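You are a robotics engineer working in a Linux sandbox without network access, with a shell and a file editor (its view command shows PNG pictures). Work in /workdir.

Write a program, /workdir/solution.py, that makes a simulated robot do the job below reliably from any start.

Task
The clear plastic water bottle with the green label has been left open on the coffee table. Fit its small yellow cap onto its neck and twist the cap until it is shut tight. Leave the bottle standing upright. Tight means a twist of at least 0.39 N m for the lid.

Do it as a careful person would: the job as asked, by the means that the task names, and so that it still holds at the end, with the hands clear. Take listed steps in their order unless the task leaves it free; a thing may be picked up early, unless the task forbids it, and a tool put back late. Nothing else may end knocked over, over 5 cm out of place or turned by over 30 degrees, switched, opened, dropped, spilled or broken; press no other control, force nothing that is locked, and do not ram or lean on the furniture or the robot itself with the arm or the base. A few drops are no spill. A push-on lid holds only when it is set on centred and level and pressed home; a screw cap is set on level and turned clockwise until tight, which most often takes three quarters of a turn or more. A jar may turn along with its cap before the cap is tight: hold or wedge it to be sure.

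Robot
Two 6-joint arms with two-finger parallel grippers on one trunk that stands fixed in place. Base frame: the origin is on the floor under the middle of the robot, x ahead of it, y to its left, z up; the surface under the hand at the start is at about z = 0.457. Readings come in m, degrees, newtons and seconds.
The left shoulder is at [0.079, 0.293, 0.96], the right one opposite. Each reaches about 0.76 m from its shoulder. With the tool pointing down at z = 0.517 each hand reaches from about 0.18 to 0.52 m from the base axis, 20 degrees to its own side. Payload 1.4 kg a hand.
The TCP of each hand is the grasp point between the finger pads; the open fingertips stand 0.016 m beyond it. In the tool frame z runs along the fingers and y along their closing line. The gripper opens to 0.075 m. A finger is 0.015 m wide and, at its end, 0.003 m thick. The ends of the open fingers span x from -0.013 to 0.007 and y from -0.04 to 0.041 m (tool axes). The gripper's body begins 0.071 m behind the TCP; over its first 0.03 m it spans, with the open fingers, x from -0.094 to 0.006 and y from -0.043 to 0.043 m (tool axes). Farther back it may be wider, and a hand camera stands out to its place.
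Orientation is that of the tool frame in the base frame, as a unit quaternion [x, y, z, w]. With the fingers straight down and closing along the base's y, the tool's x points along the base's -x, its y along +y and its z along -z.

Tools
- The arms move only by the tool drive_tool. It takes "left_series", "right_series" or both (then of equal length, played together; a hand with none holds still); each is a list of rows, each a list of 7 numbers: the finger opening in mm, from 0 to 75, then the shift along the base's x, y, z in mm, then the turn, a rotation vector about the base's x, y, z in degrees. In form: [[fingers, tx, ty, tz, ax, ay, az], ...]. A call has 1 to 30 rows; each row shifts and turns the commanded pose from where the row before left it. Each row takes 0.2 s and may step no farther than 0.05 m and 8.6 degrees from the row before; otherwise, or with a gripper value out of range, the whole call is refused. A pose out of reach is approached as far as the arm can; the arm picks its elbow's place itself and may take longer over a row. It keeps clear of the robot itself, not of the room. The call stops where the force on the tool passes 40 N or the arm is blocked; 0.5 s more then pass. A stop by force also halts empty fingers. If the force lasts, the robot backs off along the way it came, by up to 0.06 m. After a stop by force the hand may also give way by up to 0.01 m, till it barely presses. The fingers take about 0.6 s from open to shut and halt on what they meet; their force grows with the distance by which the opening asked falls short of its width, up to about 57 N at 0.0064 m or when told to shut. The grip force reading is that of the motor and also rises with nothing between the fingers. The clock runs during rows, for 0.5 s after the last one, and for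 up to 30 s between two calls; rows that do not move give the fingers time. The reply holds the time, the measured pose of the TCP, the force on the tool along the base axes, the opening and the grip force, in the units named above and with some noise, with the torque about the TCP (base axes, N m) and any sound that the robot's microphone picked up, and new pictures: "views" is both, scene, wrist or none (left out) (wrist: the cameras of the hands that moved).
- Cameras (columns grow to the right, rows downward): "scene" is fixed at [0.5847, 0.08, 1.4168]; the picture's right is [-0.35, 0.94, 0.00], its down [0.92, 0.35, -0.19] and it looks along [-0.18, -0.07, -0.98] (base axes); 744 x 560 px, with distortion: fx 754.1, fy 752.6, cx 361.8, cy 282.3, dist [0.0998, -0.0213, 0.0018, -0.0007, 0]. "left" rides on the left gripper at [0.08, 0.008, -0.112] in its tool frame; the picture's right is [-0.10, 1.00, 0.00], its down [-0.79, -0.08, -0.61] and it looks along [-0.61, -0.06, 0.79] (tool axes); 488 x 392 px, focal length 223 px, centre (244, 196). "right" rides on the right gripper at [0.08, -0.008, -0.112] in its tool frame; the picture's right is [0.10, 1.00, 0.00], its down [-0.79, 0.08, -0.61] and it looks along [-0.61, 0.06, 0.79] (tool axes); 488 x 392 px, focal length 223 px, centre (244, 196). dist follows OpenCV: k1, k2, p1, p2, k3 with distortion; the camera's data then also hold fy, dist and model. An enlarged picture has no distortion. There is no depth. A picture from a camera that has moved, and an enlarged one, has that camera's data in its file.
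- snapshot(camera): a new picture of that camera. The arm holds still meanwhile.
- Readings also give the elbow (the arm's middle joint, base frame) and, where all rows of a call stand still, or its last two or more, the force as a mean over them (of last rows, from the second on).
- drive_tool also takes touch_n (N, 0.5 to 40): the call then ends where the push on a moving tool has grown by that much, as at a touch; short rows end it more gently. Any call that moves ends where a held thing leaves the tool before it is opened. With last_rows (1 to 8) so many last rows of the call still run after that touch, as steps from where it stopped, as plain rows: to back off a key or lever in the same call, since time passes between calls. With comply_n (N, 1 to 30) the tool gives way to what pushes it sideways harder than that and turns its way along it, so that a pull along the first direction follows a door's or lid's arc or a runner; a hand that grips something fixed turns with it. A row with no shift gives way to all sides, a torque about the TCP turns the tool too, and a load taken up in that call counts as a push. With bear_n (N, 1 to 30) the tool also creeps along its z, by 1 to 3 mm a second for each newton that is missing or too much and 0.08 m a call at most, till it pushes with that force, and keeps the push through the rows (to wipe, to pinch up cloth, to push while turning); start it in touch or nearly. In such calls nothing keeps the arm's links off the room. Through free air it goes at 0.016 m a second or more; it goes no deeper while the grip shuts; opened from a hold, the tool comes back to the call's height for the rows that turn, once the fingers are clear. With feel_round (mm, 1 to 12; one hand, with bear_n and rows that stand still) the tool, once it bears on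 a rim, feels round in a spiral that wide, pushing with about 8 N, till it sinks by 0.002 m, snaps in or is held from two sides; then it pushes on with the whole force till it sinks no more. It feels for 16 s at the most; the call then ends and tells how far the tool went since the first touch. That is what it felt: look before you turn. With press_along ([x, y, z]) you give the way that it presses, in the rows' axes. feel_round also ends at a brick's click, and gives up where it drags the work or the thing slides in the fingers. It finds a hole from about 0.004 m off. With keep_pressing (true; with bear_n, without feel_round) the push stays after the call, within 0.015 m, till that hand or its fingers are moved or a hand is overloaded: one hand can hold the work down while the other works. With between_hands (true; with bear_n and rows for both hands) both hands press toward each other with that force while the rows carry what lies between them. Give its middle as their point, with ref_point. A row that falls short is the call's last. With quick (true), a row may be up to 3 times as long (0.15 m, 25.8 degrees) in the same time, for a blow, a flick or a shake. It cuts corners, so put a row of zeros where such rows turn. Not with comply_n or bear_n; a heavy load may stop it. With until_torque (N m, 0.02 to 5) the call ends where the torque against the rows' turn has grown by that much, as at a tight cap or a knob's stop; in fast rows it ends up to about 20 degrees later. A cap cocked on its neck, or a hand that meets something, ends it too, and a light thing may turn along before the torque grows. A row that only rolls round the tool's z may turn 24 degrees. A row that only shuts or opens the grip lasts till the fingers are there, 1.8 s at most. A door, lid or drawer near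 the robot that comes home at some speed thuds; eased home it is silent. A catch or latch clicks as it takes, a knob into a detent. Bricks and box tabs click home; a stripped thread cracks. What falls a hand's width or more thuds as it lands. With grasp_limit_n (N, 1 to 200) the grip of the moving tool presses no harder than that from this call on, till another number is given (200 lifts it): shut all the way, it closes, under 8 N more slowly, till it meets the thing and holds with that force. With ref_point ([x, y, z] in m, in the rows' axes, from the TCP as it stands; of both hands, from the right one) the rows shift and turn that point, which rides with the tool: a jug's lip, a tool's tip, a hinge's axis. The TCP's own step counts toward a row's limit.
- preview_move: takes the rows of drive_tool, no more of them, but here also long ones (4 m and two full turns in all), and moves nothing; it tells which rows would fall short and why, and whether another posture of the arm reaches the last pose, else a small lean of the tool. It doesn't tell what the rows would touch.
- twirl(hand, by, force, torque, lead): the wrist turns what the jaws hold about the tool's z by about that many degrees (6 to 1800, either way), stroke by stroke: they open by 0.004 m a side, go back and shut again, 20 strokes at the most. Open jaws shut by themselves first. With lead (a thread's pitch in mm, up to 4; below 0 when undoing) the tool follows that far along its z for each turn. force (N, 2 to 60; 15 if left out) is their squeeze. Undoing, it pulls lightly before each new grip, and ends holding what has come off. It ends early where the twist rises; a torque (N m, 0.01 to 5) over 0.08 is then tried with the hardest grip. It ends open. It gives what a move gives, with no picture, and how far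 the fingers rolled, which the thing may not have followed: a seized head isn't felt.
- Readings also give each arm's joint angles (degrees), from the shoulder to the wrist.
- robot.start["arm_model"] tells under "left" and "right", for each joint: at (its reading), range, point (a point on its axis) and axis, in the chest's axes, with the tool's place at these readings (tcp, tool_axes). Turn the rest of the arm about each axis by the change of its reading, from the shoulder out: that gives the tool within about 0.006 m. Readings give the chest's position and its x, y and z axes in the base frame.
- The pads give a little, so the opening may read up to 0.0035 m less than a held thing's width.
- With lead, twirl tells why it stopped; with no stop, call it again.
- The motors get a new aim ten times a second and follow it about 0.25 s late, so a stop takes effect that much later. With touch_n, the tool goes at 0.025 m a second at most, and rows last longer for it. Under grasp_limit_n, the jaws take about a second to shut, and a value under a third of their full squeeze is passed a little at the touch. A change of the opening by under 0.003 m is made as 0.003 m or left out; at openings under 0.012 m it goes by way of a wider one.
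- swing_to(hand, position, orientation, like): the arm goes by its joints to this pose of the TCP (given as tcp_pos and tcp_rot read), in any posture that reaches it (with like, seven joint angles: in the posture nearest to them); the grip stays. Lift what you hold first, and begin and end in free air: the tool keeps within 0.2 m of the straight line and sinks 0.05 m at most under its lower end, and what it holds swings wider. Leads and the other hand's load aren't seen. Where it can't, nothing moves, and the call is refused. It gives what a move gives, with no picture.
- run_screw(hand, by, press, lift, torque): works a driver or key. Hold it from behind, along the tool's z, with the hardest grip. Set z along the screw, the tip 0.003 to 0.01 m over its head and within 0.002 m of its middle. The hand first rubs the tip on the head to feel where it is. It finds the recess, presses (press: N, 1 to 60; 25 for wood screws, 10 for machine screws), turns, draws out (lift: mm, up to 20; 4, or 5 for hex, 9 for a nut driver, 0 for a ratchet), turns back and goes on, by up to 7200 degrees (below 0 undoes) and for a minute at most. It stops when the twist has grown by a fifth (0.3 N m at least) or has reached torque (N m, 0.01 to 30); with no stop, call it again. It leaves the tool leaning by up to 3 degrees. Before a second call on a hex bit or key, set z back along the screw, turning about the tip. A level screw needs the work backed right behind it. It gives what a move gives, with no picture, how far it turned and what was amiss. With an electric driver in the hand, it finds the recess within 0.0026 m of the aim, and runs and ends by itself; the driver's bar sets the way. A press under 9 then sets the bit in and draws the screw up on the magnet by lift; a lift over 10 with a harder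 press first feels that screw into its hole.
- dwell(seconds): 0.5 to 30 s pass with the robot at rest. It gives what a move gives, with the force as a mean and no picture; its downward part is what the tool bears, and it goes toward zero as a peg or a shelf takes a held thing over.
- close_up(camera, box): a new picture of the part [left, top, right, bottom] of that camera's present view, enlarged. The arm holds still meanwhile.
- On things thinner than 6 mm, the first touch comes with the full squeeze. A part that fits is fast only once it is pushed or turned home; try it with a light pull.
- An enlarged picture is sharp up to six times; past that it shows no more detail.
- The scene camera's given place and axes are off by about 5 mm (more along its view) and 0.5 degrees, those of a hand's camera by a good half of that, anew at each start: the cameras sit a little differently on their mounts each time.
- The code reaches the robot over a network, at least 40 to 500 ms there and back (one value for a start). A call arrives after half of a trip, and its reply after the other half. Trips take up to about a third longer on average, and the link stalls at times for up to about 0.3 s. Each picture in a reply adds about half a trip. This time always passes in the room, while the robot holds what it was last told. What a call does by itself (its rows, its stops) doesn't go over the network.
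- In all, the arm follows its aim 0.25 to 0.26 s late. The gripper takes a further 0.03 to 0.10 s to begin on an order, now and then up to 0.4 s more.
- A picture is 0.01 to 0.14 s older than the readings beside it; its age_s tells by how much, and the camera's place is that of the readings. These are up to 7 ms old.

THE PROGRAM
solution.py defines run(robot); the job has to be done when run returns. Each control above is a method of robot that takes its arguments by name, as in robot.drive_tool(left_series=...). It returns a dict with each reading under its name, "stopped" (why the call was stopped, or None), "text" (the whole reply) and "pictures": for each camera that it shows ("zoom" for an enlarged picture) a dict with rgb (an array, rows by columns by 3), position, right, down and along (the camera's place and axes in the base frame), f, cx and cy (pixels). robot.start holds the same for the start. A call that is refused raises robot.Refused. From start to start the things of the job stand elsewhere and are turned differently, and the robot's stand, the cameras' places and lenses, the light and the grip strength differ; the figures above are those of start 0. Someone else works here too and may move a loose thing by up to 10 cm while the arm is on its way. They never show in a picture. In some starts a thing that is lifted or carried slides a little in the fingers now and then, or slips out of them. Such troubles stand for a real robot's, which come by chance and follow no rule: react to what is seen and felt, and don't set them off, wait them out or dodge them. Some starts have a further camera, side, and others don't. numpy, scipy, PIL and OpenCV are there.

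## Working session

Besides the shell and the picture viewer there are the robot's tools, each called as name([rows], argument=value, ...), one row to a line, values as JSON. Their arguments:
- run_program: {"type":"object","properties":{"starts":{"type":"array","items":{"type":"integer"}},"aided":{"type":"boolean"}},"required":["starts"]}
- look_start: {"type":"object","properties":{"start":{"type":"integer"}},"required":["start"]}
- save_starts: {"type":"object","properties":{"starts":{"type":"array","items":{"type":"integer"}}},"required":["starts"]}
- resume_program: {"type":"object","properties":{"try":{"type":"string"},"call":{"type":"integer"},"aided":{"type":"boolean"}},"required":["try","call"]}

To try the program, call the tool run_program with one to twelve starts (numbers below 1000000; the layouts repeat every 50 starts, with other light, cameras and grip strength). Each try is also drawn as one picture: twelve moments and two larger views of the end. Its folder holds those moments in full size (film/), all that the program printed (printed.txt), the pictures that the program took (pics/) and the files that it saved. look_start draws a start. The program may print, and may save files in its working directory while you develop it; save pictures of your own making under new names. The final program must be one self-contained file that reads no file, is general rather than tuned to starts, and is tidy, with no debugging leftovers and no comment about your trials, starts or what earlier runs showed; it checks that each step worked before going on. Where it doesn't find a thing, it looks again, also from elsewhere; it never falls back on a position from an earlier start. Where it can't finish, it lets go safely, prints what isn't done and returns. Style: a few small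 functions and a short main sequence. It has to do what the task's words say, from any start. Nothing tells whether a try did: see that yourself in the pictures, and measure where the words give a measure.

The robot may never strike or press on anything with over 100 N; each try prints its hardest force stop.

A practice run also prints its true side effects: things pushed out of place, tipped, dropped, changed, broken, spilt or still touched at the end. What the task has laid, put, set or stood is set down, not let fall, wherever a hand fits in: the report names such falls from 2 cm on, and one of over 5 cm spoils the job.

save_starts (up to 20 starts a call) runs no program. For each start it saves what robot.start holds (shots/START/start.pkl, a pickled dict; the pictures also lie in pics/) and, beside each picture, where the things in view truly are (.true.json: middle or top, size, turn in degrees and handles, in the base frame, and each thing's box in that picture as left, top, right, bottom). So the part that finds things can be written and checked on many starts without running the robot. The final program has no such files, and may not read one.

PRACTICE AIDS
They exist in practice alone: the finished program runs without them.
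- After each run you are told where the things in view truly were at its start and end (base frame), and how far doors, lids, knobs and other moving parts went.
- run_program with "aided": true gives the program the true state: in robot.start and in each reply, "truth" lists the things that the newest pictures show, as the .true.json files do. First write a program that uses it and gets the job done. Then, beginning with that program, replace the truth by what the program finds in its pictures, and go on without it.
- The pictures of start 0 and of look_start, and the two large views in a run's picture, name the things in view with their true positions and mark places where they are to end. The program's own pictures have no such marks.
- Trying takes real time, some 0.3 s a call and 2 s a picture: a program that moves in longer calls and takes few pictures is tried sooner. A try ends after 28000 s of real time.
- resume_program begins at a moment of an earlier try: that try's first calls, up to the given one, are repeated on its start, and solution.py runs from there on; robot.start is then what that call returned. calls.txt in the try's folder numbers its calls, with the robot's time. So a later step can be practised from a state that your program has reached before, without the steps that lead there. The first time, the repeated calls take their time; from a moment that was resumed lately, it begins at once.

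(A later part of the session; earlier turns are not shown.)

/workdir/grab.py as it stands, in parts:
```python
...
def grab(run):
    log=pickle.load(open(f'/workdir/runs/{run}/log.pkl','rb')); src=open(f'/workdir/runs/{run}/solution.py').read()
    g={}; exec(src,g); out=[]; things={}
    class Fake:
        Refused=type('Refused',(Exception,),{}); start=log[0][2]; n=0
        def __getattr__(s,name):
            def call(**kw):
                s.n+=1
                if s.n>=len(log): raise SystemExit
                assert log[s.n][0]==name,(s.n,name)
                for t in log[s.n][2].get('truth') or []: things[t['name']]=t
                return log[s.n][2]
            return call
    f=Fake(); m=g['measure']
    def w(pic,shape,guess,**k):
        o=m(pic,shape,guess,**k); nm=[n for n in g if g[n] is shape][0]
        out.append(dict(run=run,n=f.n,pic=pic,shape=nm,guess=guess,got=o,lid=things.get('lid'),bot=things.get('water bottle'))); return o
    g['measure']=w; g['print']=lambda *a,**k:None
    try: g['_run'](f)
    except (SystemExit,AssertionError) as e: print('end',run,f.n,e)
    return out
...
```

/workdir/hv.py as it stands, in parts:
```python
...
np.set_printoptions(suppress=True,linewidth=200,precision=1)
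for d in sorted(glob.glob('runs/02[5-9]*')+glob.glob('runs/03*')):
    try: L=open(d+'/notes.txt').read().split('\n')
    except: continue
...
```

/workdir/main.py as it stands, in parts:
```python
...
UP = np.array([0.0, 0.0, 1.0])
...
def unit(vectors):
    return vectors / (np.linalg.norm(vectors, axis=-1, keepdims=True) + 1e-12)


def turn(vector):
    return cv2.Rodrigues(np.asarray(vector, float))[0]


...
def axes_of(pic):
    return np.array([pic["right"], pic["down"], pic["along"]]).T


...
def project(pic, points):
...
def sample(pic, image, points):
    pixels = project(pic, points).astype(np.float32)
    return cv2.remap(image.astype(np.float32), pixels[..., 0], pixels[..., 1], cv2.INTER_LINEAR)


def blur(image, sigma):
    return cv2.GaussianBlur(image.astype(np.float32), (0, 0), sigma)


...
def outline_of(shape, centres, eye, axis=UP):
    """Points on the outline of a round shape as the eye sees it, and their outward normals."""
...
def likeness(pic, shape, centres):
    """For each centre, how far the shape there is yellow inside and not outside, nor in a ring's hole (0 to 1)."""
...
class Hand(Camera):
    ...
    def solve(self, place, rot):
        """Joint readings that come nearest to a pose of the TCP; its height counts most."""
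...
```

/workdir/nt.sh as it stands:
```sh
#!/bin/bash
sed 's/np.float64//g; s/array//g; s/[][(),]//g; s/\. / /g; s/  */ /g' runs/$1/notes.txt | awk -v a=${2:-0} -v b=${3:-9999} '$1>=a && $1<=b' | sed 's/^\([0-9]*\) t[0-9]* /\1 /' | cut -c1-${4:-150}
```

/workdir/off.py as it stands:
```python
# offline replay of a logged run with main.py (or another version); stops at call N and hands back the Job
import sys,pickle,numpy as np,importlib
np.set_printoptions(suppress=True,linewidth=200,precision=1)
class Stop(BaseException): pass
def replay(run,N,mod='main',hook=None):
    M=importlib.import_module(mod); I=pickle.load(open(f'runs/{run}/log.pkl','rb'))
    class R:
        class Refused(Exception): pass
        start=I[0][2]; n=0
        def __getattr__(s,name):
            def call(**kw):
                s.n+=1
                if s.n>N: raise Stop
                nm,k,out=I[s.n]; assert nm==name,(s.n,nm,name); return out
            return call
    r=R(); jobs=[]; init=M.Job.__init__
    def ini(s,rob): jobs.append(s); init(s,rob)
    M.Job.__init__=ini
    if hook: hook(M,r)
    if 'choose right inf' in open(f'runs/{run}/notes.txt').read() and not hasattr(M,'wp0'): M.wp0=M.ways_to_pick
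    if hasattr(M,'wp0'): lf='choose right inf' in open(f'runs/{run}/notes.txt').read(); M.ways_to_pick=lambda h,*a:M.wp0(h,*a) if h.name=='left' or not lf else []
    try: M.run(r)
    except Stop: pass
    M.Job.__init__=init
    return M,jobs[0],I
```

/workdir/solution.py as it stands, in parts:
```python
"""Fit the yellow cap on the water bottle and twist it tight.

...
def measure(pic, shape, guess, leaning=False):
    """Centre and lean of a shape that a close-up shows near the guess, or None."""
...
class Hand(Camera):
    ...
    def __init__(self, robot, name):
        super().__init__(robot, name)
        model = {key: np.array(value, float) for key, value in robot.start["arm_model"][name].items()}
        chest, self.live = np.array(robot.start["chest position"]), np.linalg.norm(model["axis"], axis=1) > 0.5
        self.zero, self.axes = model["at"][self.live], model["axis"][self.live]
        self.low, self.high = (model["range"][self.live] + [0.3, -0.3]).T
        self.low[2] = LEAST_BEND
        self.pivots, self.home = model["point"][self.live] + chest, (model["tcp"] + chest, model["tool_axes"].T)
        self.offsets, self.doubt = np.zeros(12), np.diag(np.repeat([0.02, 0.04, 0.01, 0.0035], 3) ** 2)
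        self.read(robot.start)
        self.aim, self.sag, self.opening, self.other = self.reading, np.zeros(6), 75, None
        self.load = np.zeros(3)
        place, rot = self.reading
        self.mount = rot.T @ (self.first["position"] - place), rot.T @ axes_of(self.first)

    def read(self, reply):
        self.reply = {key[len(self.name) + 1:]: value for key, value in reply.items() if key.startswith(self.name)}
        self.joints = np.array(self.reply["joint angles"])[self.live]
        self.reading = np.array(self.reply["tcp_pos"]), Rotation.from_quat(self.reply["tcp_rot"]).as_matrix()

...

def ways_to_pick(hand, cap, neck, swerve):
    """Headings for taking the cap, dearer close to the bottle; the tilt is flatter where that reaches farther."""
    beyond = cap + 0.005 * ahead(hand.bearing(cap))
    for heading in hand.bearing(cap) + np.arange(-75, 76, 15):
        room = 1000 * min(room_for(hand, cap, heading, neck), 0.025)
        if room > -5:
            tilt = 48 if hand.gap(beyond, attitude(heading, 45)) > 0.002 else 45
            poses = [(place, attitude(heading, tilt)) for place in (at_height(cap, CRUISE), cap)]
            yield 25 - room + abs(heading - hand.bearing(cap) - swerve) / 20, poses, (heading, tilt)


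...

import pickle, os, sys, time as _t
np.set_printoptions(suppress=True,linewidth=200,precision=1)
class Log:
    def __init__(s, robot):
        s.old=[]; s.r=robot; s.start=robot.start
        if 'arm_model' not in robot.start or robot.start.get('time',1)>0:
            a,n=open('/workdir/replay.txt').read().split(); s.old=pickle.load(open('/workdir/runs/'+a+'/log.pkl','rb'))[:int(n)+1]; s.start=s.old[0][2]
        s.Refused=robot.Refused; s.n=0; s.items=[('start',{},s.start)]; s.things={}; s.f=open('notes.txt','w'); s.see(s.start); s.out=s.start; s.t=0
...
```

```bash
cd /workdir; python3 sm.py 041 230; ./nt.sh 041_start158 62 125 165 | grep -vE "settle|fingers|appr|nudge"
```

```text
151: [t174 480 112 667 t0 t0 turned 262] SU4 PI11 SE21 hT CH41 HO42 MA53 TI54 WF13:.07/.04 WT13:.50/.58 WT2:.55/.67 WI107 WI117
152: [t174 503 125 667 t0 t0 turned 260] SU4 PI11 SE21 hT CH41 HO42 MA53 TI54 WF13:.08/.08 WT11:.58/.57 WT2:.56/.63 WI106 WI116
154: [t233 453 51 667 t0 t0 turned 262] SU4 PI15 SE26 hT CH46 HO48 MA57 TI58 WF13:.10/.18 WT14:.57/.69 WT2:.58/.74 WI114 WI124
157: [t180 484 142 667 t0 t0 turned 261] SU4 PI11 SE21 hT CH45 HO46 MA57 TI58 WF13:.06/.06 WT13:.48/.61 WT2:.50/.60 WI116 WI126
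158: [t570 419 58 668 t0 t0 turned 148] SU4 PI11 SE21 c(3 83.3) hT CH46 HO47 MA60 c(285 0 47.8 130) CARRY TI71 !78 the bottle is out of sight! WI78 SU84 HO93 MA107 TI108 !115 the bottle is out of sight! WI115 SU121 HO130 MA146 TI147 !1
159: [t162 325 34 667 t0 t0 turned 261] SU4 PI11 SE21 hT CH43 HO44 MA53 TI54 WF13:.04/.03 WT13:.52/.59 WT2:.57/.64 WI106 WI116
160: [t180 418 5 667 t0 t0 turned 264] SU4 PI11 SE21 hT CH41 HO42 MA51 TI52 WF13:.07/.05 WT12:.54/.68 WT2:.58/.72 WI105 WI115
161: [t192 359 25 667 t0 t0 turned 262] SU4 PI11 SE21 hT CH41 HO42 MA51 TI55 WF9:.02/-.02 WF9:-.02/.01 WT8:.52/.62 WT2:.54/.63 WI115 WI125
164: [t722 437 89 667 t0 t0 turned 262] SU4 PI11 SE21 hT CH54 HO55 c(24.7 65.1 82 0.6) !77 the bottle is no longer where it was! WI77 T:at its end (1 is at the shoulder) 0.009@78 SU80 HO99 c(7.7 65.3 82 0.6) MA129 TI131 !134 the bottle
171: [t166 452 91 667 t0 t0 turned 261] SU4 PI11 SE21 hT CH43 HO44 MA54 TI55 WF13:.04/.08 WT13:.54/.61 WT2:.54/.64 WI108 WI118
173: [t173 351 154 667 t0 t0 turned 263] SU4 PI11 SE22 hT CH52 HO53 MA63 TI64 WF13:.06/-.00 WT12:.49/.64 WT2:.51/.67 WI116 WI126
303: [t217 582 55 667 t0 t0 turned 262] SU4 PI11 c(15 25.5 48) DRAW -6.8 0. 8.4 SE41 hT CH63 HO64 MA76 c(302 20 15.2 110) CARRY TI87 WF13:.11/.08 WT12:.61/.70 WT2:.58/.64 PU140 CARRY WI145 WI153
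65 choose left 285.0 0 47.8 130 
68 carry 422 72 457 | lid 416 60 670 y-88 t0 bot 416 59 564 y36 t0
69 grip 75 right 418.7 71.9 564.9 lag 1.8 0.9 3.3 F -0.1 -0.6 0.0 w 0.0748 0.0
70 grip 0 36 right 418.6 71.8 564.9 lag 1.8 0.8 3.3 F -0.6 0.0 0.2 w 0.0626 31.6
71 choose left 0.0 10 47 160.
71 TIGHTEN | lid 416 59 670 y-88 t0 bot 416 59 564 y36 t0
73 grain 0.8 1.4 -1.6 0.5 0.1 0.1 sd 0.4 0.4 0.3
74 measure bottle ok 424.1 60.2 653.9 d 6.2 4.2 -15.1 lean -0 -0 q0.63 l1.00 | lid 416 59 670 y-88 t0 bot 416 59 563 y36 t0
76 measure bottle FAIL 424.4 61.3 659 d 5.7 5.3 -10 lean 0 -0 q0.45 l0.92 | lid 416 59 670 y-88 t0 bot 416 59 563 y36 t0
77 measure bottle FAIL 424.4 61.4 658.9 d 5.8 5.4 -10.1 lean 0 -0 q0.43 l0.92 | lid 416 59 670 y-88 t0 bot 416 59 563 y36 t0
78 measure bottle FAIL 424.4 61.4 658.8 d 5.8 5.4 -10.2 lean 0 -0 q0.44 l0.92 | lid 416 59 670 y-88 t0 bot 416 59 563 y36 t0
78 PRINT close_bottle: the bottle is out of sight
78 WITHDRAW | lid 416 59 670 y-88 t0 bot 416 59 563 y36 t0
81 grip 75 right 418.7 71.8 564.9 lag 1.8 0.8 3.3 F -0.7 0.3 0.2 w 0.0748 0.0
84 SURVEY | lid 416 59 670 y-88 t0 bot 416 59 563 y36 t0
86 measure bottle ok 417.9 59 665.4 d 1.9 1 -3.6 lean -0 -0 q0.82 l0.95 | lid 416 59 670 y-88 t0 bot 416 59 563 y36 t0
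87 measure bottle FAIL 349.8 324.7 649.8 d 2.8 4.2 -7.2 lean -0 0 q0.30 l0.28 | lid 416 59 670 y-88 t0 bot 416 59 563 y36 t0
88 measure cap FAIL 746.1 -90.7 443.3 d 13.6 1.3 -20.2 lean -0 0 q0.26 l0.69 | lid 416 59 670 y-88 t0 bot 416 59 563 y36 t0
89 measure cap FAIL 731 -129.4 439.5 d 16.5 0.1 -24 lean 0 -0 q0.35 l0.64 | lid 416 59 670 y-88 t0 bot 416 59 563 y36 t0
90 measure cap FAIL 688.2 -173 484.9 d -11.3 -1.5 21.4 lean 0 -0 q0.21 l0.60 | lid 416 59 670 y-88 t0 bot 416 59 563 y36 t0
92 grain -0.9 -0.7 -1.4 -0.1 -0 -0 sd 0.5 0.6 0.4
93 measure bottle ok 417.3 59.6 668.1 d 1.3 0.1 -0.9 lean -0 -0 q0.64 l0.97 | lid 416 59 670 y-88 t0 bot 416 59 563 y36 t0
93 HOLD_BOTTLE | lid 416 59 670 y-88 t0 bot 416 59 563 y36 t0
94 choose right 0.0 45.185
96 grain 3 -6.9 3 -0.1 0.5 0.9 sd 1.5 1.5 1 
97 measure bottle ok 418.8 62.4 667.2 d 2.5 2.3 -1.8 lean 0 -0 q0.86 l0.98 | lid 416 59 670 y-88 t0 bot 416 59 563 y36 t0
99 choose right 0.3 90.3 78 0.6
102 grain None
103 measure bottle ok 418.4 71 675.2 d -1.4 12.1 6.2 lean -0 0 q0.59 l0.93 | lid 416 59 670 y-88 t0 bot 416 59 563 y36 t0
107 grip 0 36 right 417.5 70.8 564.7 lag 2.1 0.9 4.3 F -0.4 -0.3 1.4 w 0.0632 31.0
107 MAKE_ROOM | lid 417 60 670 y-88 t0 bot 416 60 564 y37 t0
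108 choose left 0.0 10 46 160.
108 TIGHTEN | lid 417 60 670 y-88 t0 bot 416 60 564 y37 t0
110 grain 0.6 0.4 -0.5 0.3 0.1 0.2 sd 0.5 0.5 0.4
111 measure bottle ok 426.2 62.5 653.7 d 5.4 4 -15.3 lean -0 -0 q0.56 l0.98 | lid 417 60 670 y-88 t0 bot 416 60 564 y37 t0
113 measure bottle FAIL 426.6 64.3 658.8 d 6.5 6.8 -10.2 lean 0 -0 q0.44 l0.92 | lid 417 60 670 y-88 t0 bot 416 60 564 y37 t0
114 measure bottle FAIL 426.5 64.2 658.8 d 6.4 6.7 -10.2 lean 0 -0 q0.44 l0.92 | lid 417 60 670 y-88 t0 bot 416 60 564 y37 t0
115 measure bottle FAIL 426.5 64.3 658.8 d 6.5 6.8 -10.2 lean 0 -0 q0.42 l0.92 | lid 417 60 670 y-88 t0 bot 416 60 564 y37 t0
115 PRINT close_bottle: the bottle is out of sight
115 WITHDRAW | lid 417 60 670 y-88 t0 bot 416 60 564 y37 t0
118 grip 75 right 417.7 70.9 564.6 lag 2.3 1 4.2 F -1.0 -0.6 1.0 w 0.0751 0.2
121 SURVEY | lid 416 59 670 y-88 t0 bot 416 59 563 y37 t0
123 measure bottle ok 418.1 59.2 665.1 d 2.1 1.2 -3.9 lean -0 -0 q0.79 l0.95 | lid 416 59 670 y-88 t0 bot 416 59 563 y37 t0
124 measure bottle FAIL 350.3 326.4 648 d 3.3 5.9 -9 lean -0 -0 q0.29 l0.28 | lid 416 59 670 y-88 t0 bot 416 59 563 y37 t0
125 measure cap FAIL 741.5 -91.8 450.3 d 10.5 1.7 -13.2 lean -0 0 q0.24 l0.68 | lid 416 59 670 y-88 t0 bot 416 59 563 y37 t0
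```

```bash
cd /workdir; ./nt.sh 041_start164 60 500 135 | grep -E "TIGHT|PRINT|wring|FAIL.*6[5-9][0-9]\.. d|choose left|carry" | head -60
```

```text
77 PRINT close_bottle: the bottle is no longer where it was
88 measure bottle FAIL 476.2 202 667.6 d 1.7 -1.5 -1.4 lean 0 -0 q0.49 l0.89 | lid 470 207 670 y-123 t0 bot 470 207 563 y-21 t0
89 measure bottle FAIL 360.7 197.1 664.5 d -2.8 -4.9 -4.5 lean 0 0 q0.50 l0.65 | lid 470 207 670 y-123 t0 bot 470 207 563 y-21 t0
91 measure bottle FAIL 669.3 69.3 659.5 d -4.7 0.8 2.5 lean -0 0 q0.19 l0.19 | lid 470 207 670 y-123 t0 bot 470 207 563 y-21 t0
92 measure bottle FAIL 603.4 1.9 658.3 d -3.1 0.9 1.3 lean -0 0 q0.22 l0.19 | lid 470 207 670 y-123 t0 bot 470 207 563 y-21 t0
131 choose left 0.5 20 56.5 140 
131 TIGHTEN | lid 472 207 670 y-124 t1 bot 471 207 564 y-21 t1
134 PRINT close_bottle: the bottle is no longer where it was
142 measure bottle FAIL 394 170.5 661.2 d -4 -0 4.2 lean 0 0 q0.26 l0.21 | lid 470 207 670 y-125 t0 bot 470 207 563 y-23 t0
168 choose left 0.0 10 66.4 160 
168 TIGHTEN | lid 473 207 670 y-126 t1 bot 471 207 564 y-23 t1
188 wring False idle 0.09 0.11 0.08 0.04 0.10 0.11 0.12 0.07 0.08 0.09 0.07 0.06 0.09 0.08 w0.0289 | lid 472 212 669 y85 t2 bot 470 210
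194 measure bottle FAIL 482.4 212.4 658.5 d -2.1 0.7 1.8 lean 0 0 q0.47 l0.97 | lid 472 211 669 y86 t2 bot 470 209 564 y-24 t2
195 measure bottle FAIL 482.4 212.3 658.6 d -2.1 0.6 1.8 lean 0 0 q0.47 l0.97 | lid 472 211 669 y86 t2 bot 470 209 564 y-24 t2
196 measure bottle FAIL 482.3 212.2 658.6 d -2.2 0.6 1.9 lean 0 0 q0.49 l0.97 | lid 472 211 669 y86 t2 bot 470 209 564 y-24 t2
196 PRINT close_bottle: the bottle is out of sight
240 choose left 1.5 20 26.3 110 
240 TIGHTEN | lid 469 208 668 y82 t0 bot 468 208 564 y-28 t0
243 PRINT close_bottle: the bottle is no longer where it was
288 choose left 244.0 0 86.4 130 
292 carry 446 100 457 | lid 442 89 669 y117 t1 bot 439 89 564 y7 t1
299 choose left 109.5 20 10 110.
299 PRINT close_bottle: the left hand has no room to twist
329 choose left 0.0 10 49.8 160 
329 TIGHTEN | lid 437 89 668 y117 t0 bot 437 89 564 y8 t0
349 wring True idle 0.10 0.09 0.10 0.08 0.12 0.10 0.15 0.07 0.07 0.24 0.32 0.42 0.55 0.60 w0.0282 | lid 437 94 668 y6 t1 bot 436 92 564
361 wring False idle 0.10 0.23 0.43 w0.0258 | lid 436 92 667 y6 t0 bot 436 91 564 y7 t1
370 wring True idle 0.10 0.47 0.62 0.64 w0.0303 | lid 437 92 667 y-2 t0 bot 437 92 564 y2 t0
379 wring False idle 0.10 0.19 w0.0248 | lid 436 92 667 y-1 t0 bot 436 92 564 y2 t0
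387 PRINT close_bottle: the cap is not between the fingers
431 choose left 0.0 10 50.4 160 
431 TIGHTEN | lid 438 92 667 y-2 t0 bot 438 91 564 y2 t0
436 measure bottle FAIL 451 92.7 654.4 d 8.5 9.1 -14.6 lean 0 0 q0.44 l0.90 | lid 438 92 667 y-2 t0 bot 438 92 564 y2 t0
437 measure bottle FAIL 451.1 92.8 654.3 d 8.7 9.1 -14.7 lean 0 0 q0.43 l0.89 | lid 438 92 667 y-2 t0 bot 438 92 564 y2 t0
438 measure bottle FAIL 451.1 92.8 654.3 d 8.6 9.2 -14.7 lean 0 0 q0.45 l0.89 | lid 438 92 667 y-2 t0 bot 438 92 564 y2 t0
438 PRINT close_bottle: the bottle is out of sight
479 choose left 0.5 20 40.3 140 
479 TIGHTEN | lid 440 92 667 y-5 t1 bot 438 91 564 y-1 t1
482 PRINT close_bottle: the bottle is no longer where it was
487 PRINT Not done: the cap is not on tight.
```

```bash
cd /workdir; cat > ox.py <<'EOF'
# overlays for given calls of several runs: run:call ...
import sys,cv2,numpy as np,importlib
from off import replay
mod=sys.argv[1]; want={}
for a in sys.argv[2:]:
    r,n=a.split(':'); want.setdefault(r,[]).append(int(n))
M=importlib.import_module(mod); f0,fe=M.measure,M.fit_edges; ims={}; last={}
def fit(*a,**k):
    o=fe(*a,**k); last['p']=o[0]; return o
M.fit_edges=fit
for run,calls in want.items():
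    def hook(M,r):
        def m(pic,shape,guess,*a,**k):
            p=f0(pic,shape,guess,*a,**k)
            if r.n in calls:
                q=last['p']; c=M.project(pic,q[:3]); k=430/(0.062*pic['f']/np.linalg.norm(q[:3]-pic['position'])); A=np.array([[k,0,215-k*c[0]],[0,k,190-k*c[1]]])
                im=cv2.warpAffine(pic['rgb'][...,::-1].copy(),A,(430,380),flags=cv2.INTER_CUBIC)
                for u in M.project(pic,M.outline_of(shape,q[:3],pic['position'],M.turn(q[3:])@M.UP)[0]): cv2.circle(im,tuple((A@np.r_[u,1]).round().astype(int)),2,(255,0,0) if p is not None else (0,0,255),-1)
                im=im[::-1,::-1].copy(); cv2.putText(im,f'{run[9:]}:{r.n}',(5,20),0,.7,(0,255,0),2); ims[run,r.n]=im
            return p
        M.measure=m
    replay(run,max(calls),mod,hook)
L=list(ims.values())
while len(L)%3: L.append(L[0]*0)
cv2.imwrite('m.png',np.vstack([np.hstack(L[i:i+3]) for i in range(0,len(L),3)]))
EOF
./nt.sh 041_start164 55 136 150 | grep -E "measure|grain|HOLD|TIGH|choose" | grep -v "cap FAIL" | cut -c1-100 | sed -n '1,6p;17,30p'; python3 ox.py main 041_start158:74 041_start158:76 041_start164:77 041_start164:134 041_start164:174 041_start164:194
```

```text
55 HOLD_BOTTLE | lid 470 207 670 y-123 t0 bot 470 207 563 y-21 t0
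73 choose right 24.7 65.1 82 0.6
76 grain None
77 measure bottle ok 482.3 212.1 681.4 d 2.5 14.4 12.4 lean -0 0 q0.66 l0.79 | lid 470 207 670 y-123
82 measure bottle ok 478.3 202.8 659.3 d 3.8 3.8 -9.7 lean -0 -0 q0.60 l0.83 | lid 470 207 670 y-123
87 grain -1.8 1.6 1 -0.6 0.1 -0.2 sd 0.8 0.9 0.6
104 measure bottle ok 485.8 213.5 660.3 d 9.4 11.1 -8.7 lean 0 0 q0.57 l0.95 | lid 470 207 670 y-123
121 choose right 7.7 65.3 82 0.6
124 grain None
125 measure bottle ok 484.4 215 682.8 d 5.1 17 13.8 lean -0 0 q0.63 l0.78 | lid 470 207 670 y-123 t0
131 choose left 0.5 20 56.5 140 
131 TIGHTEN | lid 472 207 670 y-124 t1 bot 471 207 564 y-21 t1
133 grain 1.9 -3.1 4 0.3 0.4 0.2 sd 1.1 1.2 0.8
134 measure bottle ok 490.4 216.8 639.2 d 12.5 15.8 -29.8 lean -0 -0 q0.69 l0.85 | lid 472 207 670 y
close_bottle: the bottle is no longer where it was
close_bottle: the bottle is no longer where it was
```

View /workdir/m.png

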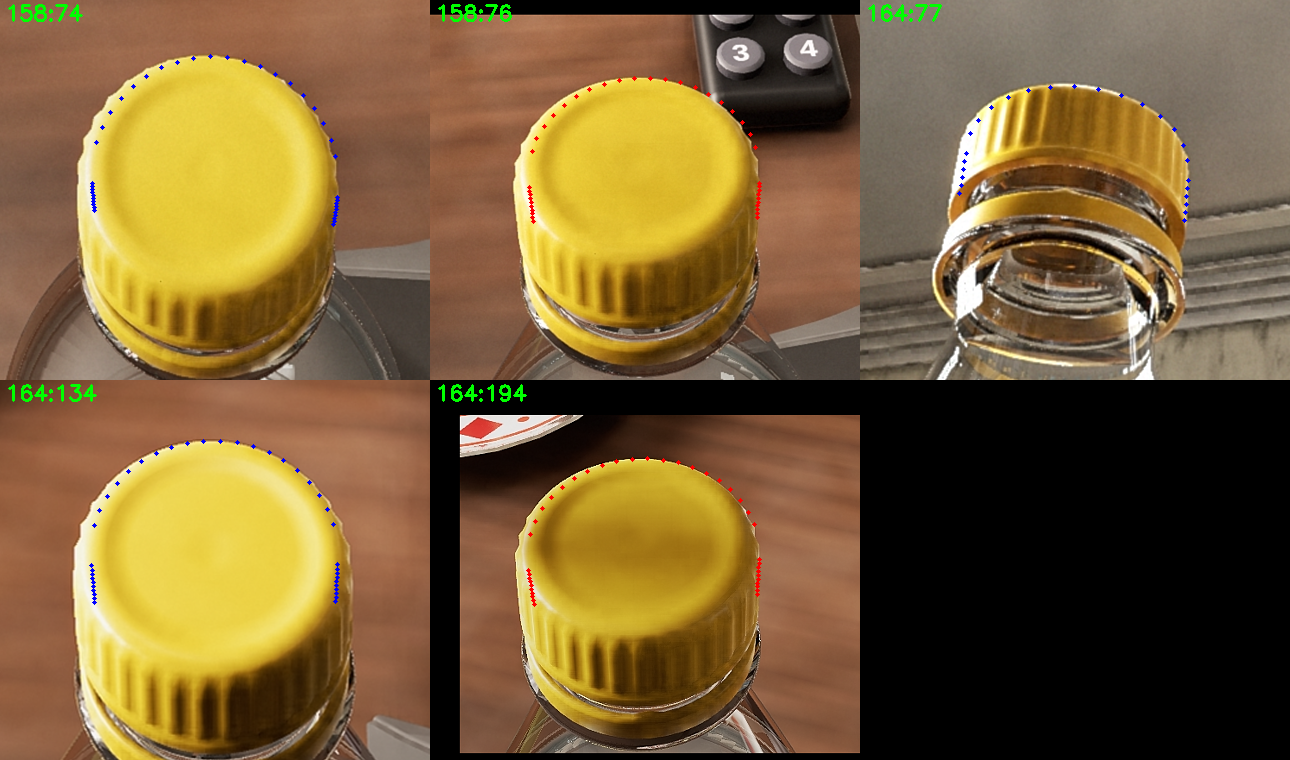

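```bash
cd /workdir; mkdir -p ms; cat > ms.py <<'EOF'
# replays runs with their own code and keeps the inputs of measure() that aim at the true things
import sys,glob,pickle,os,types,io,contextlib,numpy as np,cv2
cv2.setNumThreads(1)
class Stop(BaseException): pass
def one(d):
    I=pickle.load(open(d+'/log.pkl','rb'))
    if 'arm_model' not in I[0][2] or 'truth' not in I[0][2]: return
    src=open(d+'/solution.py').read().split('\nimport pickle, os, sys')[0]; M=types.ModuleType('m'); exec(src,M.__dict__)
    if 'choose right inf' in open(d+'/notes.txt').read() and hasattr(M,'ways_to_pick'):
        w=M.ways_to_pick; M.ways_to_pick=lambda h,*a:w(h,*a) if h.name=='left' else []
    things={t['name']:t for t in I[0][2]['truth']}; st=dict(I[0][2])
    class R:
        class Refused(Exception): pass
        start=I[0][2]; n=0
        def __getattr__(s,name):
            def call(**kw):
                s.n+=1
                if s.n>=len(I) or I[s.n][0]!=name: raise Stop
                out=I[s.n][2]; things.update({t['name']:t for t in out.get('truth') or []}); st.update(out); return out
            return call
    r=R(); f=M.measure; out=[]; names={id(v):k for k,v in M.__dict__.items() if isinstance(v,M.Shape)}
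    def m(pic,shape,guess,*a,**k):
        p=f(pic,shape,guess,*a,**k); nm=names[id(shape)]; cam=I[r.n][1].get('camera')
        lid,b=things.get('lid'),things.get('water bottle')
        t=(np.array(b['centre'])+[0,0,.094] if b else None) if 'COLLAR' in nm else (np.array(lid['centre']) if lid else None)
        real=t is not None and np.linalg.norm(t-guess)<.045 and not (nm=='COLLAR' and lid and lid['centre'][2]>.66 and np.linalg.norm(np.array(lid['centre'])-t)<.02)
        c=M.project(pic,guess); h=int(0.034*pic['f']/np.linalg.norm(guess-pic['position'])); x0,y0=max(int(c[0])-h,0),max(int(c[1])-h,0); im=pic['rgb'][y0:int(c[1])+h,x0:int(c[0])+h]
        if im.size: out.append(dict(run=d[5:],n=r.n,cam=cam,shape=nm,guess=guess,leaning=bool(a and a[0]),old=p,true=t,real=real,lid=lid,bot=b,width=st.get(f'{cam}_width'),pic=dict(pic,rgb=cv2.imencode('.png',im)[1],cx=pic['cx']-x0,cy=pic['cy']-y0)))
        return p
    M.measure=m
    try:
        with contextlib.redirect_stdout(io.StringIO()): M.run(r)
    except Stop: pass
    pickle.dump(out,open('ms/'+d[5:]+'.pkl','wb')); print(d[5:],r.n,len(I),len(out),flush=True)
ds=[d for d in sorted(glob.glob('runs/02[5-9]*')+glob.glob('runs/0[3-9]*')) if os.path.exists(d+'/log.pkl') and not os.path.exists('ms/'+d[5:]+'.pkl') and d[5:8] not in ('036','040')]
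for d in ds[int(sys.argv[1])::2]:
    try: one(d)
    except Exception as e: print(d,'ERR',repr(e)[:80],flush=True)
EOF
export OMP_NUM_THREADS=1 OPENBLAS_NUM_THREADS=1; (timeout 570 python3 ms.py 0 > ms0.txt 2>&1 & timeout 570 python3 ms.py 1 > ms1.txt 2>&1; wait); cat ms0.txt ms1.txt | sort | tr '\n' ';' | sed 's/_start/:/g'; du -sh ms
```

```text
025:20 167 168 27;025:25 134 135 27;025:26 129 130 28;025:3 271 272 52;025:5 159 160 50;025:6 228 229 36;027:50 192 193 33;027:53 351 352 36;027:55 151 152 33;027:56 160 161 31;027:67 146 147 27;027:70 200 201 61;027:76 145 146 27;027:78 154 155 32;028:100 19 19 6;028:103 113 113 11;028:150 19 19 6;028:153 36 36 6;028:200 19 19 6;028:203 24 24 6;028:3 36 36 6;028:53 35 35 6;029:103 61 61 7;030:100 23 23 6;030:153 49 49 7;030:203 40 40 7;030:250 24 24 6;030:53 50 50 7;031:106 235 237 82;032:156 152 154 29;033:100 264 266 57;033:103 252 254 28;033:105 137 139 29;033:112 129 131 34;033:114 126 128 31;033:117 130 132 25;033:120 180 182 36;033:125 155 157 38;033:127 147 149 34;033:128 169 171 36;033:129 120 122 31;035:100 149 151 31;035:103 164 166 32;035:113 127 129 30;035:120 146 148 33;037:175 152 154 28;037:69 208 210 64;038:175 152 154 28;038:69 266 268 125;039:69 158 160 31;041:151 118 120 27;041:152 117 119 27;041:157 127 129 31;041:159 117 119 27;041:161 126 128 28;041:171 119 121 29;041:303 154 156 30;runs/033:113 ERR KeyError('left');299M	ms
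```

```bash
cd /workdir; export OMP_NUM_THREADS=1 OPENBLAS_NUM_THREADS=1; sed -i "s/not in ('036','040')\]/not in ('036','040') and '033_start113' not in d]/" ms.py; (timeout 400 python3 ms.py 0 > ms0.txt 2>&1 & sleep 0.2; timeout 400 python3 ms.py 1 > ms1.txt 2>&1; wait); cat ms0.txt ms1.txt | sort | tr '\n' ';'; cat > mlib.py <<'EOF'
import glob,pickle,numpy as np,cv2,collections
import main as M
from main import *
cv2.setNumThreads(1)
np.set_printoptions(suppress=True,linewidth=200,precision=1)
def load(per=3):
    D=[]
    for f in sorted(glob.glob('ms/*.pkl')):
        L=pickle.load(open(f,'rb')); g=collections.defaultdict(list)
        for m in L:
            ray=unit(m['guess']-m['pic']['position']); held=m['cam']!='scene' and .026<m['width']<.037
            s=m['shape']; dist=np.linalg.norm(m['guess']-m['pic']['position'])
            if s=='CAPPED' and dist<.3: s=m['shape']='CAPPED_FROM_NEAR'
            m['kind']=('fake' if not m['real'] else s+('/scene' if m['cam']=='scene' else '/far' if dist>.26 else '/held' if held else '/top' if ray[2]<-.55 else '/side'))
            if s=='CAP_FROM_ASIDE' and m['real'] and not held: m['kind']=s+('/table' if m['guess'][2]<.55 else '/neck')
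            g[m['kind']].append(m)
        for k,v in g.items():
            D+=[v[i] for i in sorted(set(np.linspace(0,len(v)-1,per*(3 if '158' in f or '164' in f else 1)).round().astype(int)))]
    return D
def pic_of(m): return dict(m['pic'],rgb=cv2.imdecode(m['pic']['rgb'],1))
if __name__=='__main__':
    D=load(); print(collections.Counter(m['kind'] for m in D))
    for m in D:
        pic=pic_of(m); shape=getattr(M,m['shape']); centres = m['guess'] + np.mgrid[-10:11, -10:11].reshape(2, -1).T / 1000 @ axes_of(pic).T[:2]
        sc=likeness(pic, shape, centres); m['start'],m['like']=centres[sc > sc.max() - 0.03].mean(0),sc.max()
    pickle.dump(D,open('md.pkl','wb'))
EOF
python3 mlib.py
```

```text
041_start154 125 127 30;041_start158 383 385 111;041_start160 116 118 27;041_start164 487 489 124;041_start173 127 129 37;Counter({'CAP_FROM_ASIDE/held': 148, 'COLLAR_FROM_ASIDE/held': 148, 'CAPPED_FROM_NEAR/top': 147, 'fake': 76, 'CAP_FROM_ASIDE/table': 72, 'COLLAR/far': 71, 'CAP/far': 71, 'COLLAR/scene': 70, 'CAPPED_FROM_BELOW/far': 60, 'COLLAR/held': 47, 'COLLAR_FROM_ASIDE/side': 47, 'CAP_FROM_ASIDE/neck': 46, 'CAP/side': 44, 'CAP/scene': 43, 'CAPPED/scene': 22, 'CAP/top': 22, 'CAPPED/far': 15, 'CAPPED_FROM_NEAR/far': 10, 'CAPPED_FROM_NEAR/side': 4, 'CAPPED_FROM_BELOW/side': 4, 'COLLAR/top': 1})
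```

```bash
cd /workdir; cat > me.py <<'EOF'
from mlib import *
import sys
def Y(c): return c[...,1]-c[...,2]-0.3*abs(c[...,0]-1.2*c[...,1])
def fY(c): return (-np.gradient(Y(c),axis=1)).clip(0)
def fG(c): return np.linalg.norm(np.gradient(c,axis=1),axis=-1)
def fB(c,k=.7):
    d=np.linalg.norm(c-c[:,-3:].mean(1,keepdims=True),axis=-1); return (-np.gradient(np.minimum(d,k*np.median(d[:,:3].mean(1))+1),axis=1)).clip(0)
def fGr(c): return (-np.gradient(c[...,1],axis=1)).clip(0)
F={'Y':fY,'G':fG,'Y+G':lambda c:fY(c)+fG(c),'Y+.5G':lambda c:fY(c)+.5*fG(c),'B':fB,'Y+B':lambda c:fY(c)+fB(c),'Y+Gr':lambda c:fY(c)+fGr(c),'maxYGr':lambda c:np.maximum(fY(c),fGr(c))}
def fit(pic,image,outline,start,reaches,freedom,f):
    pose, prior = np.array(start), np.diag(np.array(freedom) ** -2.0)
    for reach in reaches:
        points, normals = outline(pose)
        steps = np.linspace(-reach, reach, 25)
        fall = f(sample(pic, image, points[:, None] + steps[:, None] * normals[:, None]))
        peak = (fall - 0.6 * fall.max(1, keepdims=True)).clip(0) + 1e-9
        offset, trust = peak @ steps / peak.sum(1), np.minimum(fall.max(1) / (np.median(fall.max(1)) + 1e-9), 1)
        jac, step = np.c_[normals, np.cross(points - pose[:3], normals)], np.zeros(6)
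        for _ in range(5):
            weight = trust / ((reach / 4) ** 2 + (offset - jac @ step) ** 2)
            step = np.linalg.solve(jac.T * weight @ jac + prior, jac.T @ (weight * offset) + prior @ (start - pose))
        pose += step
    return pose, np.mean(trust * (abs(offset - jac @ step) < reach / 3))
def run(D,F):
    R={k:[] for k in F}
    for m in D:
        pic=pic_of(m); im=blur(pic['rgb'],.8); sh=getattr(M,m['shape']); px=np.linalg.norm(m['guess']-pic['position'])/pic['f']
        for k,f in F.items():
            R[k].append(fit(pic,im,lambda p:outline_of(sh,p[:3],pic['position'],turn(p[3:])@UP),np.r_[m['start'],0,0,0],np.maximum([.003,.003,.002,.0015,.001,.001],3*px),[.02]*3+[.2 if m['leaning'] else 1e-6]*3,f))
    return R
def err(D,R,k):
    """depth error: by height for steep views; cap against collar for side views"""
    e=np.full(len(D),np.nan); idx={(m['run'],m['n'],m['shape']):i for i,m in enumerate(D)}
    for i,m in enumerate(D):
        if not m['real']: continue
        p=R[k][i][0][:3]; ray=unit(p-m['pic']['position'])
        if m['shape']=='CAP_FROM_ASIDE' and (m['run'],m['n'],'COLLAR_FROM_ASIDE') in idx:
            j=idx[m['run'],m['n'],'COLLAR_FROM_ASIDE']; e[i]=(p-R[k][j][0][:3]-m['true']+D[j]['true'])@ray
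        elif abs(ray[2])>.4: e[i]=(p[2]-m['true'][2])/ray[2]
    return 1000*e
def report(D,R,kinds):
    K=np.array([m['kind'] for m in D])
    for kind in kinds:
        s=K==kind; print(kind,s.sum())
        for k in R:
            e=err(D,R,k)[s]; q=np.array([r[1] for r in R[k]])[s]
            print('   %-8s'%k,'e',np.nanpercentile(e,[0,5,50,95,100]).round().astype(int) if np.isfinite(e).any() else '','q',(100*np.percentile(q,[0,5,50,95] if kind=='fake' else [0,5,50])).astype(int),'pass %.2f'%np.mean((q>.5)&(np.array([m['like'] for m in D])[s]>.4)))
if __name__=='__main__':
    D=pickle.load(open('md.pkl','rb')); R=run(D,F); pickle.dump(R,open('mr.pkl','wb'))
    report(D,R,['CAPPED_FROM_NEAR/top','CAPPED_FROM_BELOW/far','CAP_FROM_ASIDE/held','CAP_FROM_ASIDE/table','CAP/side','fake'])
EOF
time python3 me.py
```

```text
CAPPED_FROM_NEAR/top 147
   Y        e [-13   0   7  20  25] q [43 51 83] pass 0.96
   G        e [-15  -1   6  13  18] q [51 68 79] pass 1.00
   Y+G      e [-15   0   6  13  17] q [70 72 82] pass 1.00
   Y+.5G    e [-14   0   6  13  17] q [71 73 83] pass 1.00
   B        e [-32  -3   5  12  17] q [57 67 81] pass 1.00
   Y+B      e [-27  -1   5  12  17] q [49 71 84] pass 0.99
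   Y+Gr     e [-12  -1   5  13  18] q [58 69 82] pass 1.00
   maxYGr   e [-12  -1   6  13  18] q [53 70 80] pass 1.00
CAPPED_FROM_BELOW/far 60
   Y        e [-15  -3   9  19  27] q [58 61 74] pass 1.00
   G        e [-14  -3   6  21  51] q [46 50 77] pass 0.95
   Y+G      e [-14  -2   6  18  43] q [54 64 82] pass 1.00
   Y+.5G    e [-14  -4   6  22  42] q [50 63 85] pass 1.00
   B        e [-52 -15   2   9  17] q [39 49 80] pass 0.93
   Y+B      e [-15  -8   2   9  18] q [67 74 85] pass 1.00
   Y+Gr     e [-14  -6   3   9  15] q [62 69 86] pass 1.00
   maxYGr   e [-14  -6   3  13  18] q [47 67 83] pass 0.98
CAP_FROM_ASIDE/held 148
   Y        e [-2 -1  0 15 20] q [39 50 80] pass 0.95
   G        e [-20 -10   2  11  25] q [37 44 62] pass 0.86
   Y+G      e [-18  -3   1   7  19] q [34 45 70] pass 0.87
   Y+.5G    e [-2 -1  0  3 19] q [41 47 75] pass 0.91
   B        e [-39 -10   5  21  44] q [36 43 57] pass 0.80
   Y+B      e [-21  -1   1  14  33] q [36 45 66] pass 0.90
   Y+Gr     e [-13  -1   0   9  22] q [37 45 62] pass 0.81
   maxYGr   e [-20  -2   0   7  21] q [37 45 62] pass 0.84
CAP_FROM_ASIDE/table 72
   Y        e  q [57 63 70] pass 1.00
   G        e  q [47 53 63] pass 0.99
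   Y+G      e  q [52 56 64] pass 1.00
   Y+.5G    e  q [52 57 66] pass 1.00
   B        e  q [54 60 72] pass 1.00
   Y+B      e  q [57 61 68] pass 1.00
   Y+Gr     e  q [46 58 65] pass 0.99
   maxYGr   e  q [52 59 68] pass 1.00
CAP/side 44
   Y        e [-3  1  5  9 19] q [65 66 74] pass 1.00
   G        e [-3  1  5 11 19] q [53 60 66] pass 1.00
   Y+G      e [-3  0  4 10 19] q [54 63 68] pass 1.00
   Y+.5G    e [-3  0  4  9 19] q [59 63 69] pass 1.00
   B        e [-5  0  4  9 19] q [57 61 66] pass 1.00
   Y+B      e [-4  0  4  9 19] q [61 63 67] pass 1.00
   Y+Gr     e [-4  0  4  9 19] q [58 62 67] pass 1.00
   maxYGr   e [-3  0  5 10 19] q [53 62 67] pass 1.00
fake 76
   Y        e  q [18 20 44 86] pass 0.46
   G        e  q [20 23 51 86] pass 0.50
   Y+G      e  q [17 20 44 87] pass 0.45
   Y+.5G    e  q [17 19 46 86] pass 0.46
   B        e  q [19 24 50 86] pass 0.50
   Y+B      e  q [15 23 47 87] pass 0.49
   Y+Gr     e  q [16 18 40 85] pass 0.43
   maxYGr   e  q [17 20 42 84] pass 0.43
real	1m4.974s
user	1m4.467s
sys	0m0.660s
```

```bash
cd /workdir; cat > mv.py <<'EOF'
from me import *
def show(D,R,idx,keys,E,cols=6,w=230):
    ims=[]
    for i in idx:
        m=D[i]; pic=pic_of(m); q=R[keys[-1]][i][0]; c=project(pic,q[:3]); k=w/(0.048*pic['f']/np.linalg.norm(q[:3]-pic['position'])); A=np.array([[k,0,w/2-k*c[0]],[0,k,w*.42-k*c[1]]])
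        im=cv2.warpAffine(pic['rgb'][...,::-1].copy(),A,(w,int(w*.84)),flags=cv2.INTER_AREA)
        for key,col in zip(keys,((0,0,255),(255,0,0))[-len(keys):]):
            p=R[key][i][0]
            for u in project(pic,outline_of(getattr(M,m['shape']),p[:3],pic['position'],turn(p[3:])@UP)[0]): cv2.circle(im,tuple((A@np.r_[u,1]).round().astype(int)),1,col,-1)
        im=im[::-1,::-1].copy(); cv2.putText(im,'%s:%d e%.0f q%d'%(m['run'].replace('_start',':'),m['n'],E[i],100*R[keys[-1]][i][1]),(2,12),0,.45,(0,255,0),1); ims.append(im)
    while len(ims)%cols: ims.append(0*ims[0])
    cv2.imwrite('m.png',np.vstack([np.hstack(ims[i:i+cols]) for i in range(0,len(ims),cols)]))
def extremes(D,E,kind,n,key=None):
    s=[i for i,m in enumerate(D) if m['kind']==kind and np.isfinite(E[i])]; med=np.median(E[s]); out=[]; seen=set()
    for i in sorted(s,key=key or (lambda i:-abs(E[i]-med))):
        st=D[i]['run'].split('start')[1]
        if st not in seen: seen.add(st); out.append(i)
    return out[:n]
if __name__=='__main__':
    D=pickle.load(open('md.pkl','rb')); R=pickle.load(open('mr.pkl','rb')); E=err(D,R,'Y+Gr'); EY=err(D,R,'Y')
    show(D,R,extremes(D,E,'CAPPED_FROM_NEAR/top',6)+extremes(D,E,'CAPPED_FROM_NEAR/top',6,lambda i:R['Y+Gr'][i][1])+extremes(D,E,'CAPPED_FROM_BELOW/far',6),['Y','Y+Gr'],E)
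    print([(D[i]['run'].replace('_start',':'),int(EY[i]),int(100*R['Y'][i][1])) for i in extremes(D,EY,'CAP_FROM_ASIDE/held',7)],[(D[i]['run'].replace('_start',':'),int(100*R['Y'][i][1])) for i in extremes(D,EY,'CAP_FROM_ASIDE/held',7,lambda i:R['Y'][i][1])])
EOF
python3 mv.py
```

```text
[('038:69', 19, 76), ('041:164', 16, 75), ('027:78', 2, 51), ('025:3', 2, 71), ('032:156', 2, 80), ('041:303', -1, 91), ('041:158', -1, 84)] [('025:3', 39), ('025:5', 44), ('025:25', 44), ('027:78', 45), ('025:6', 47), ('025:20', 49), ('027:50', 49)]
```

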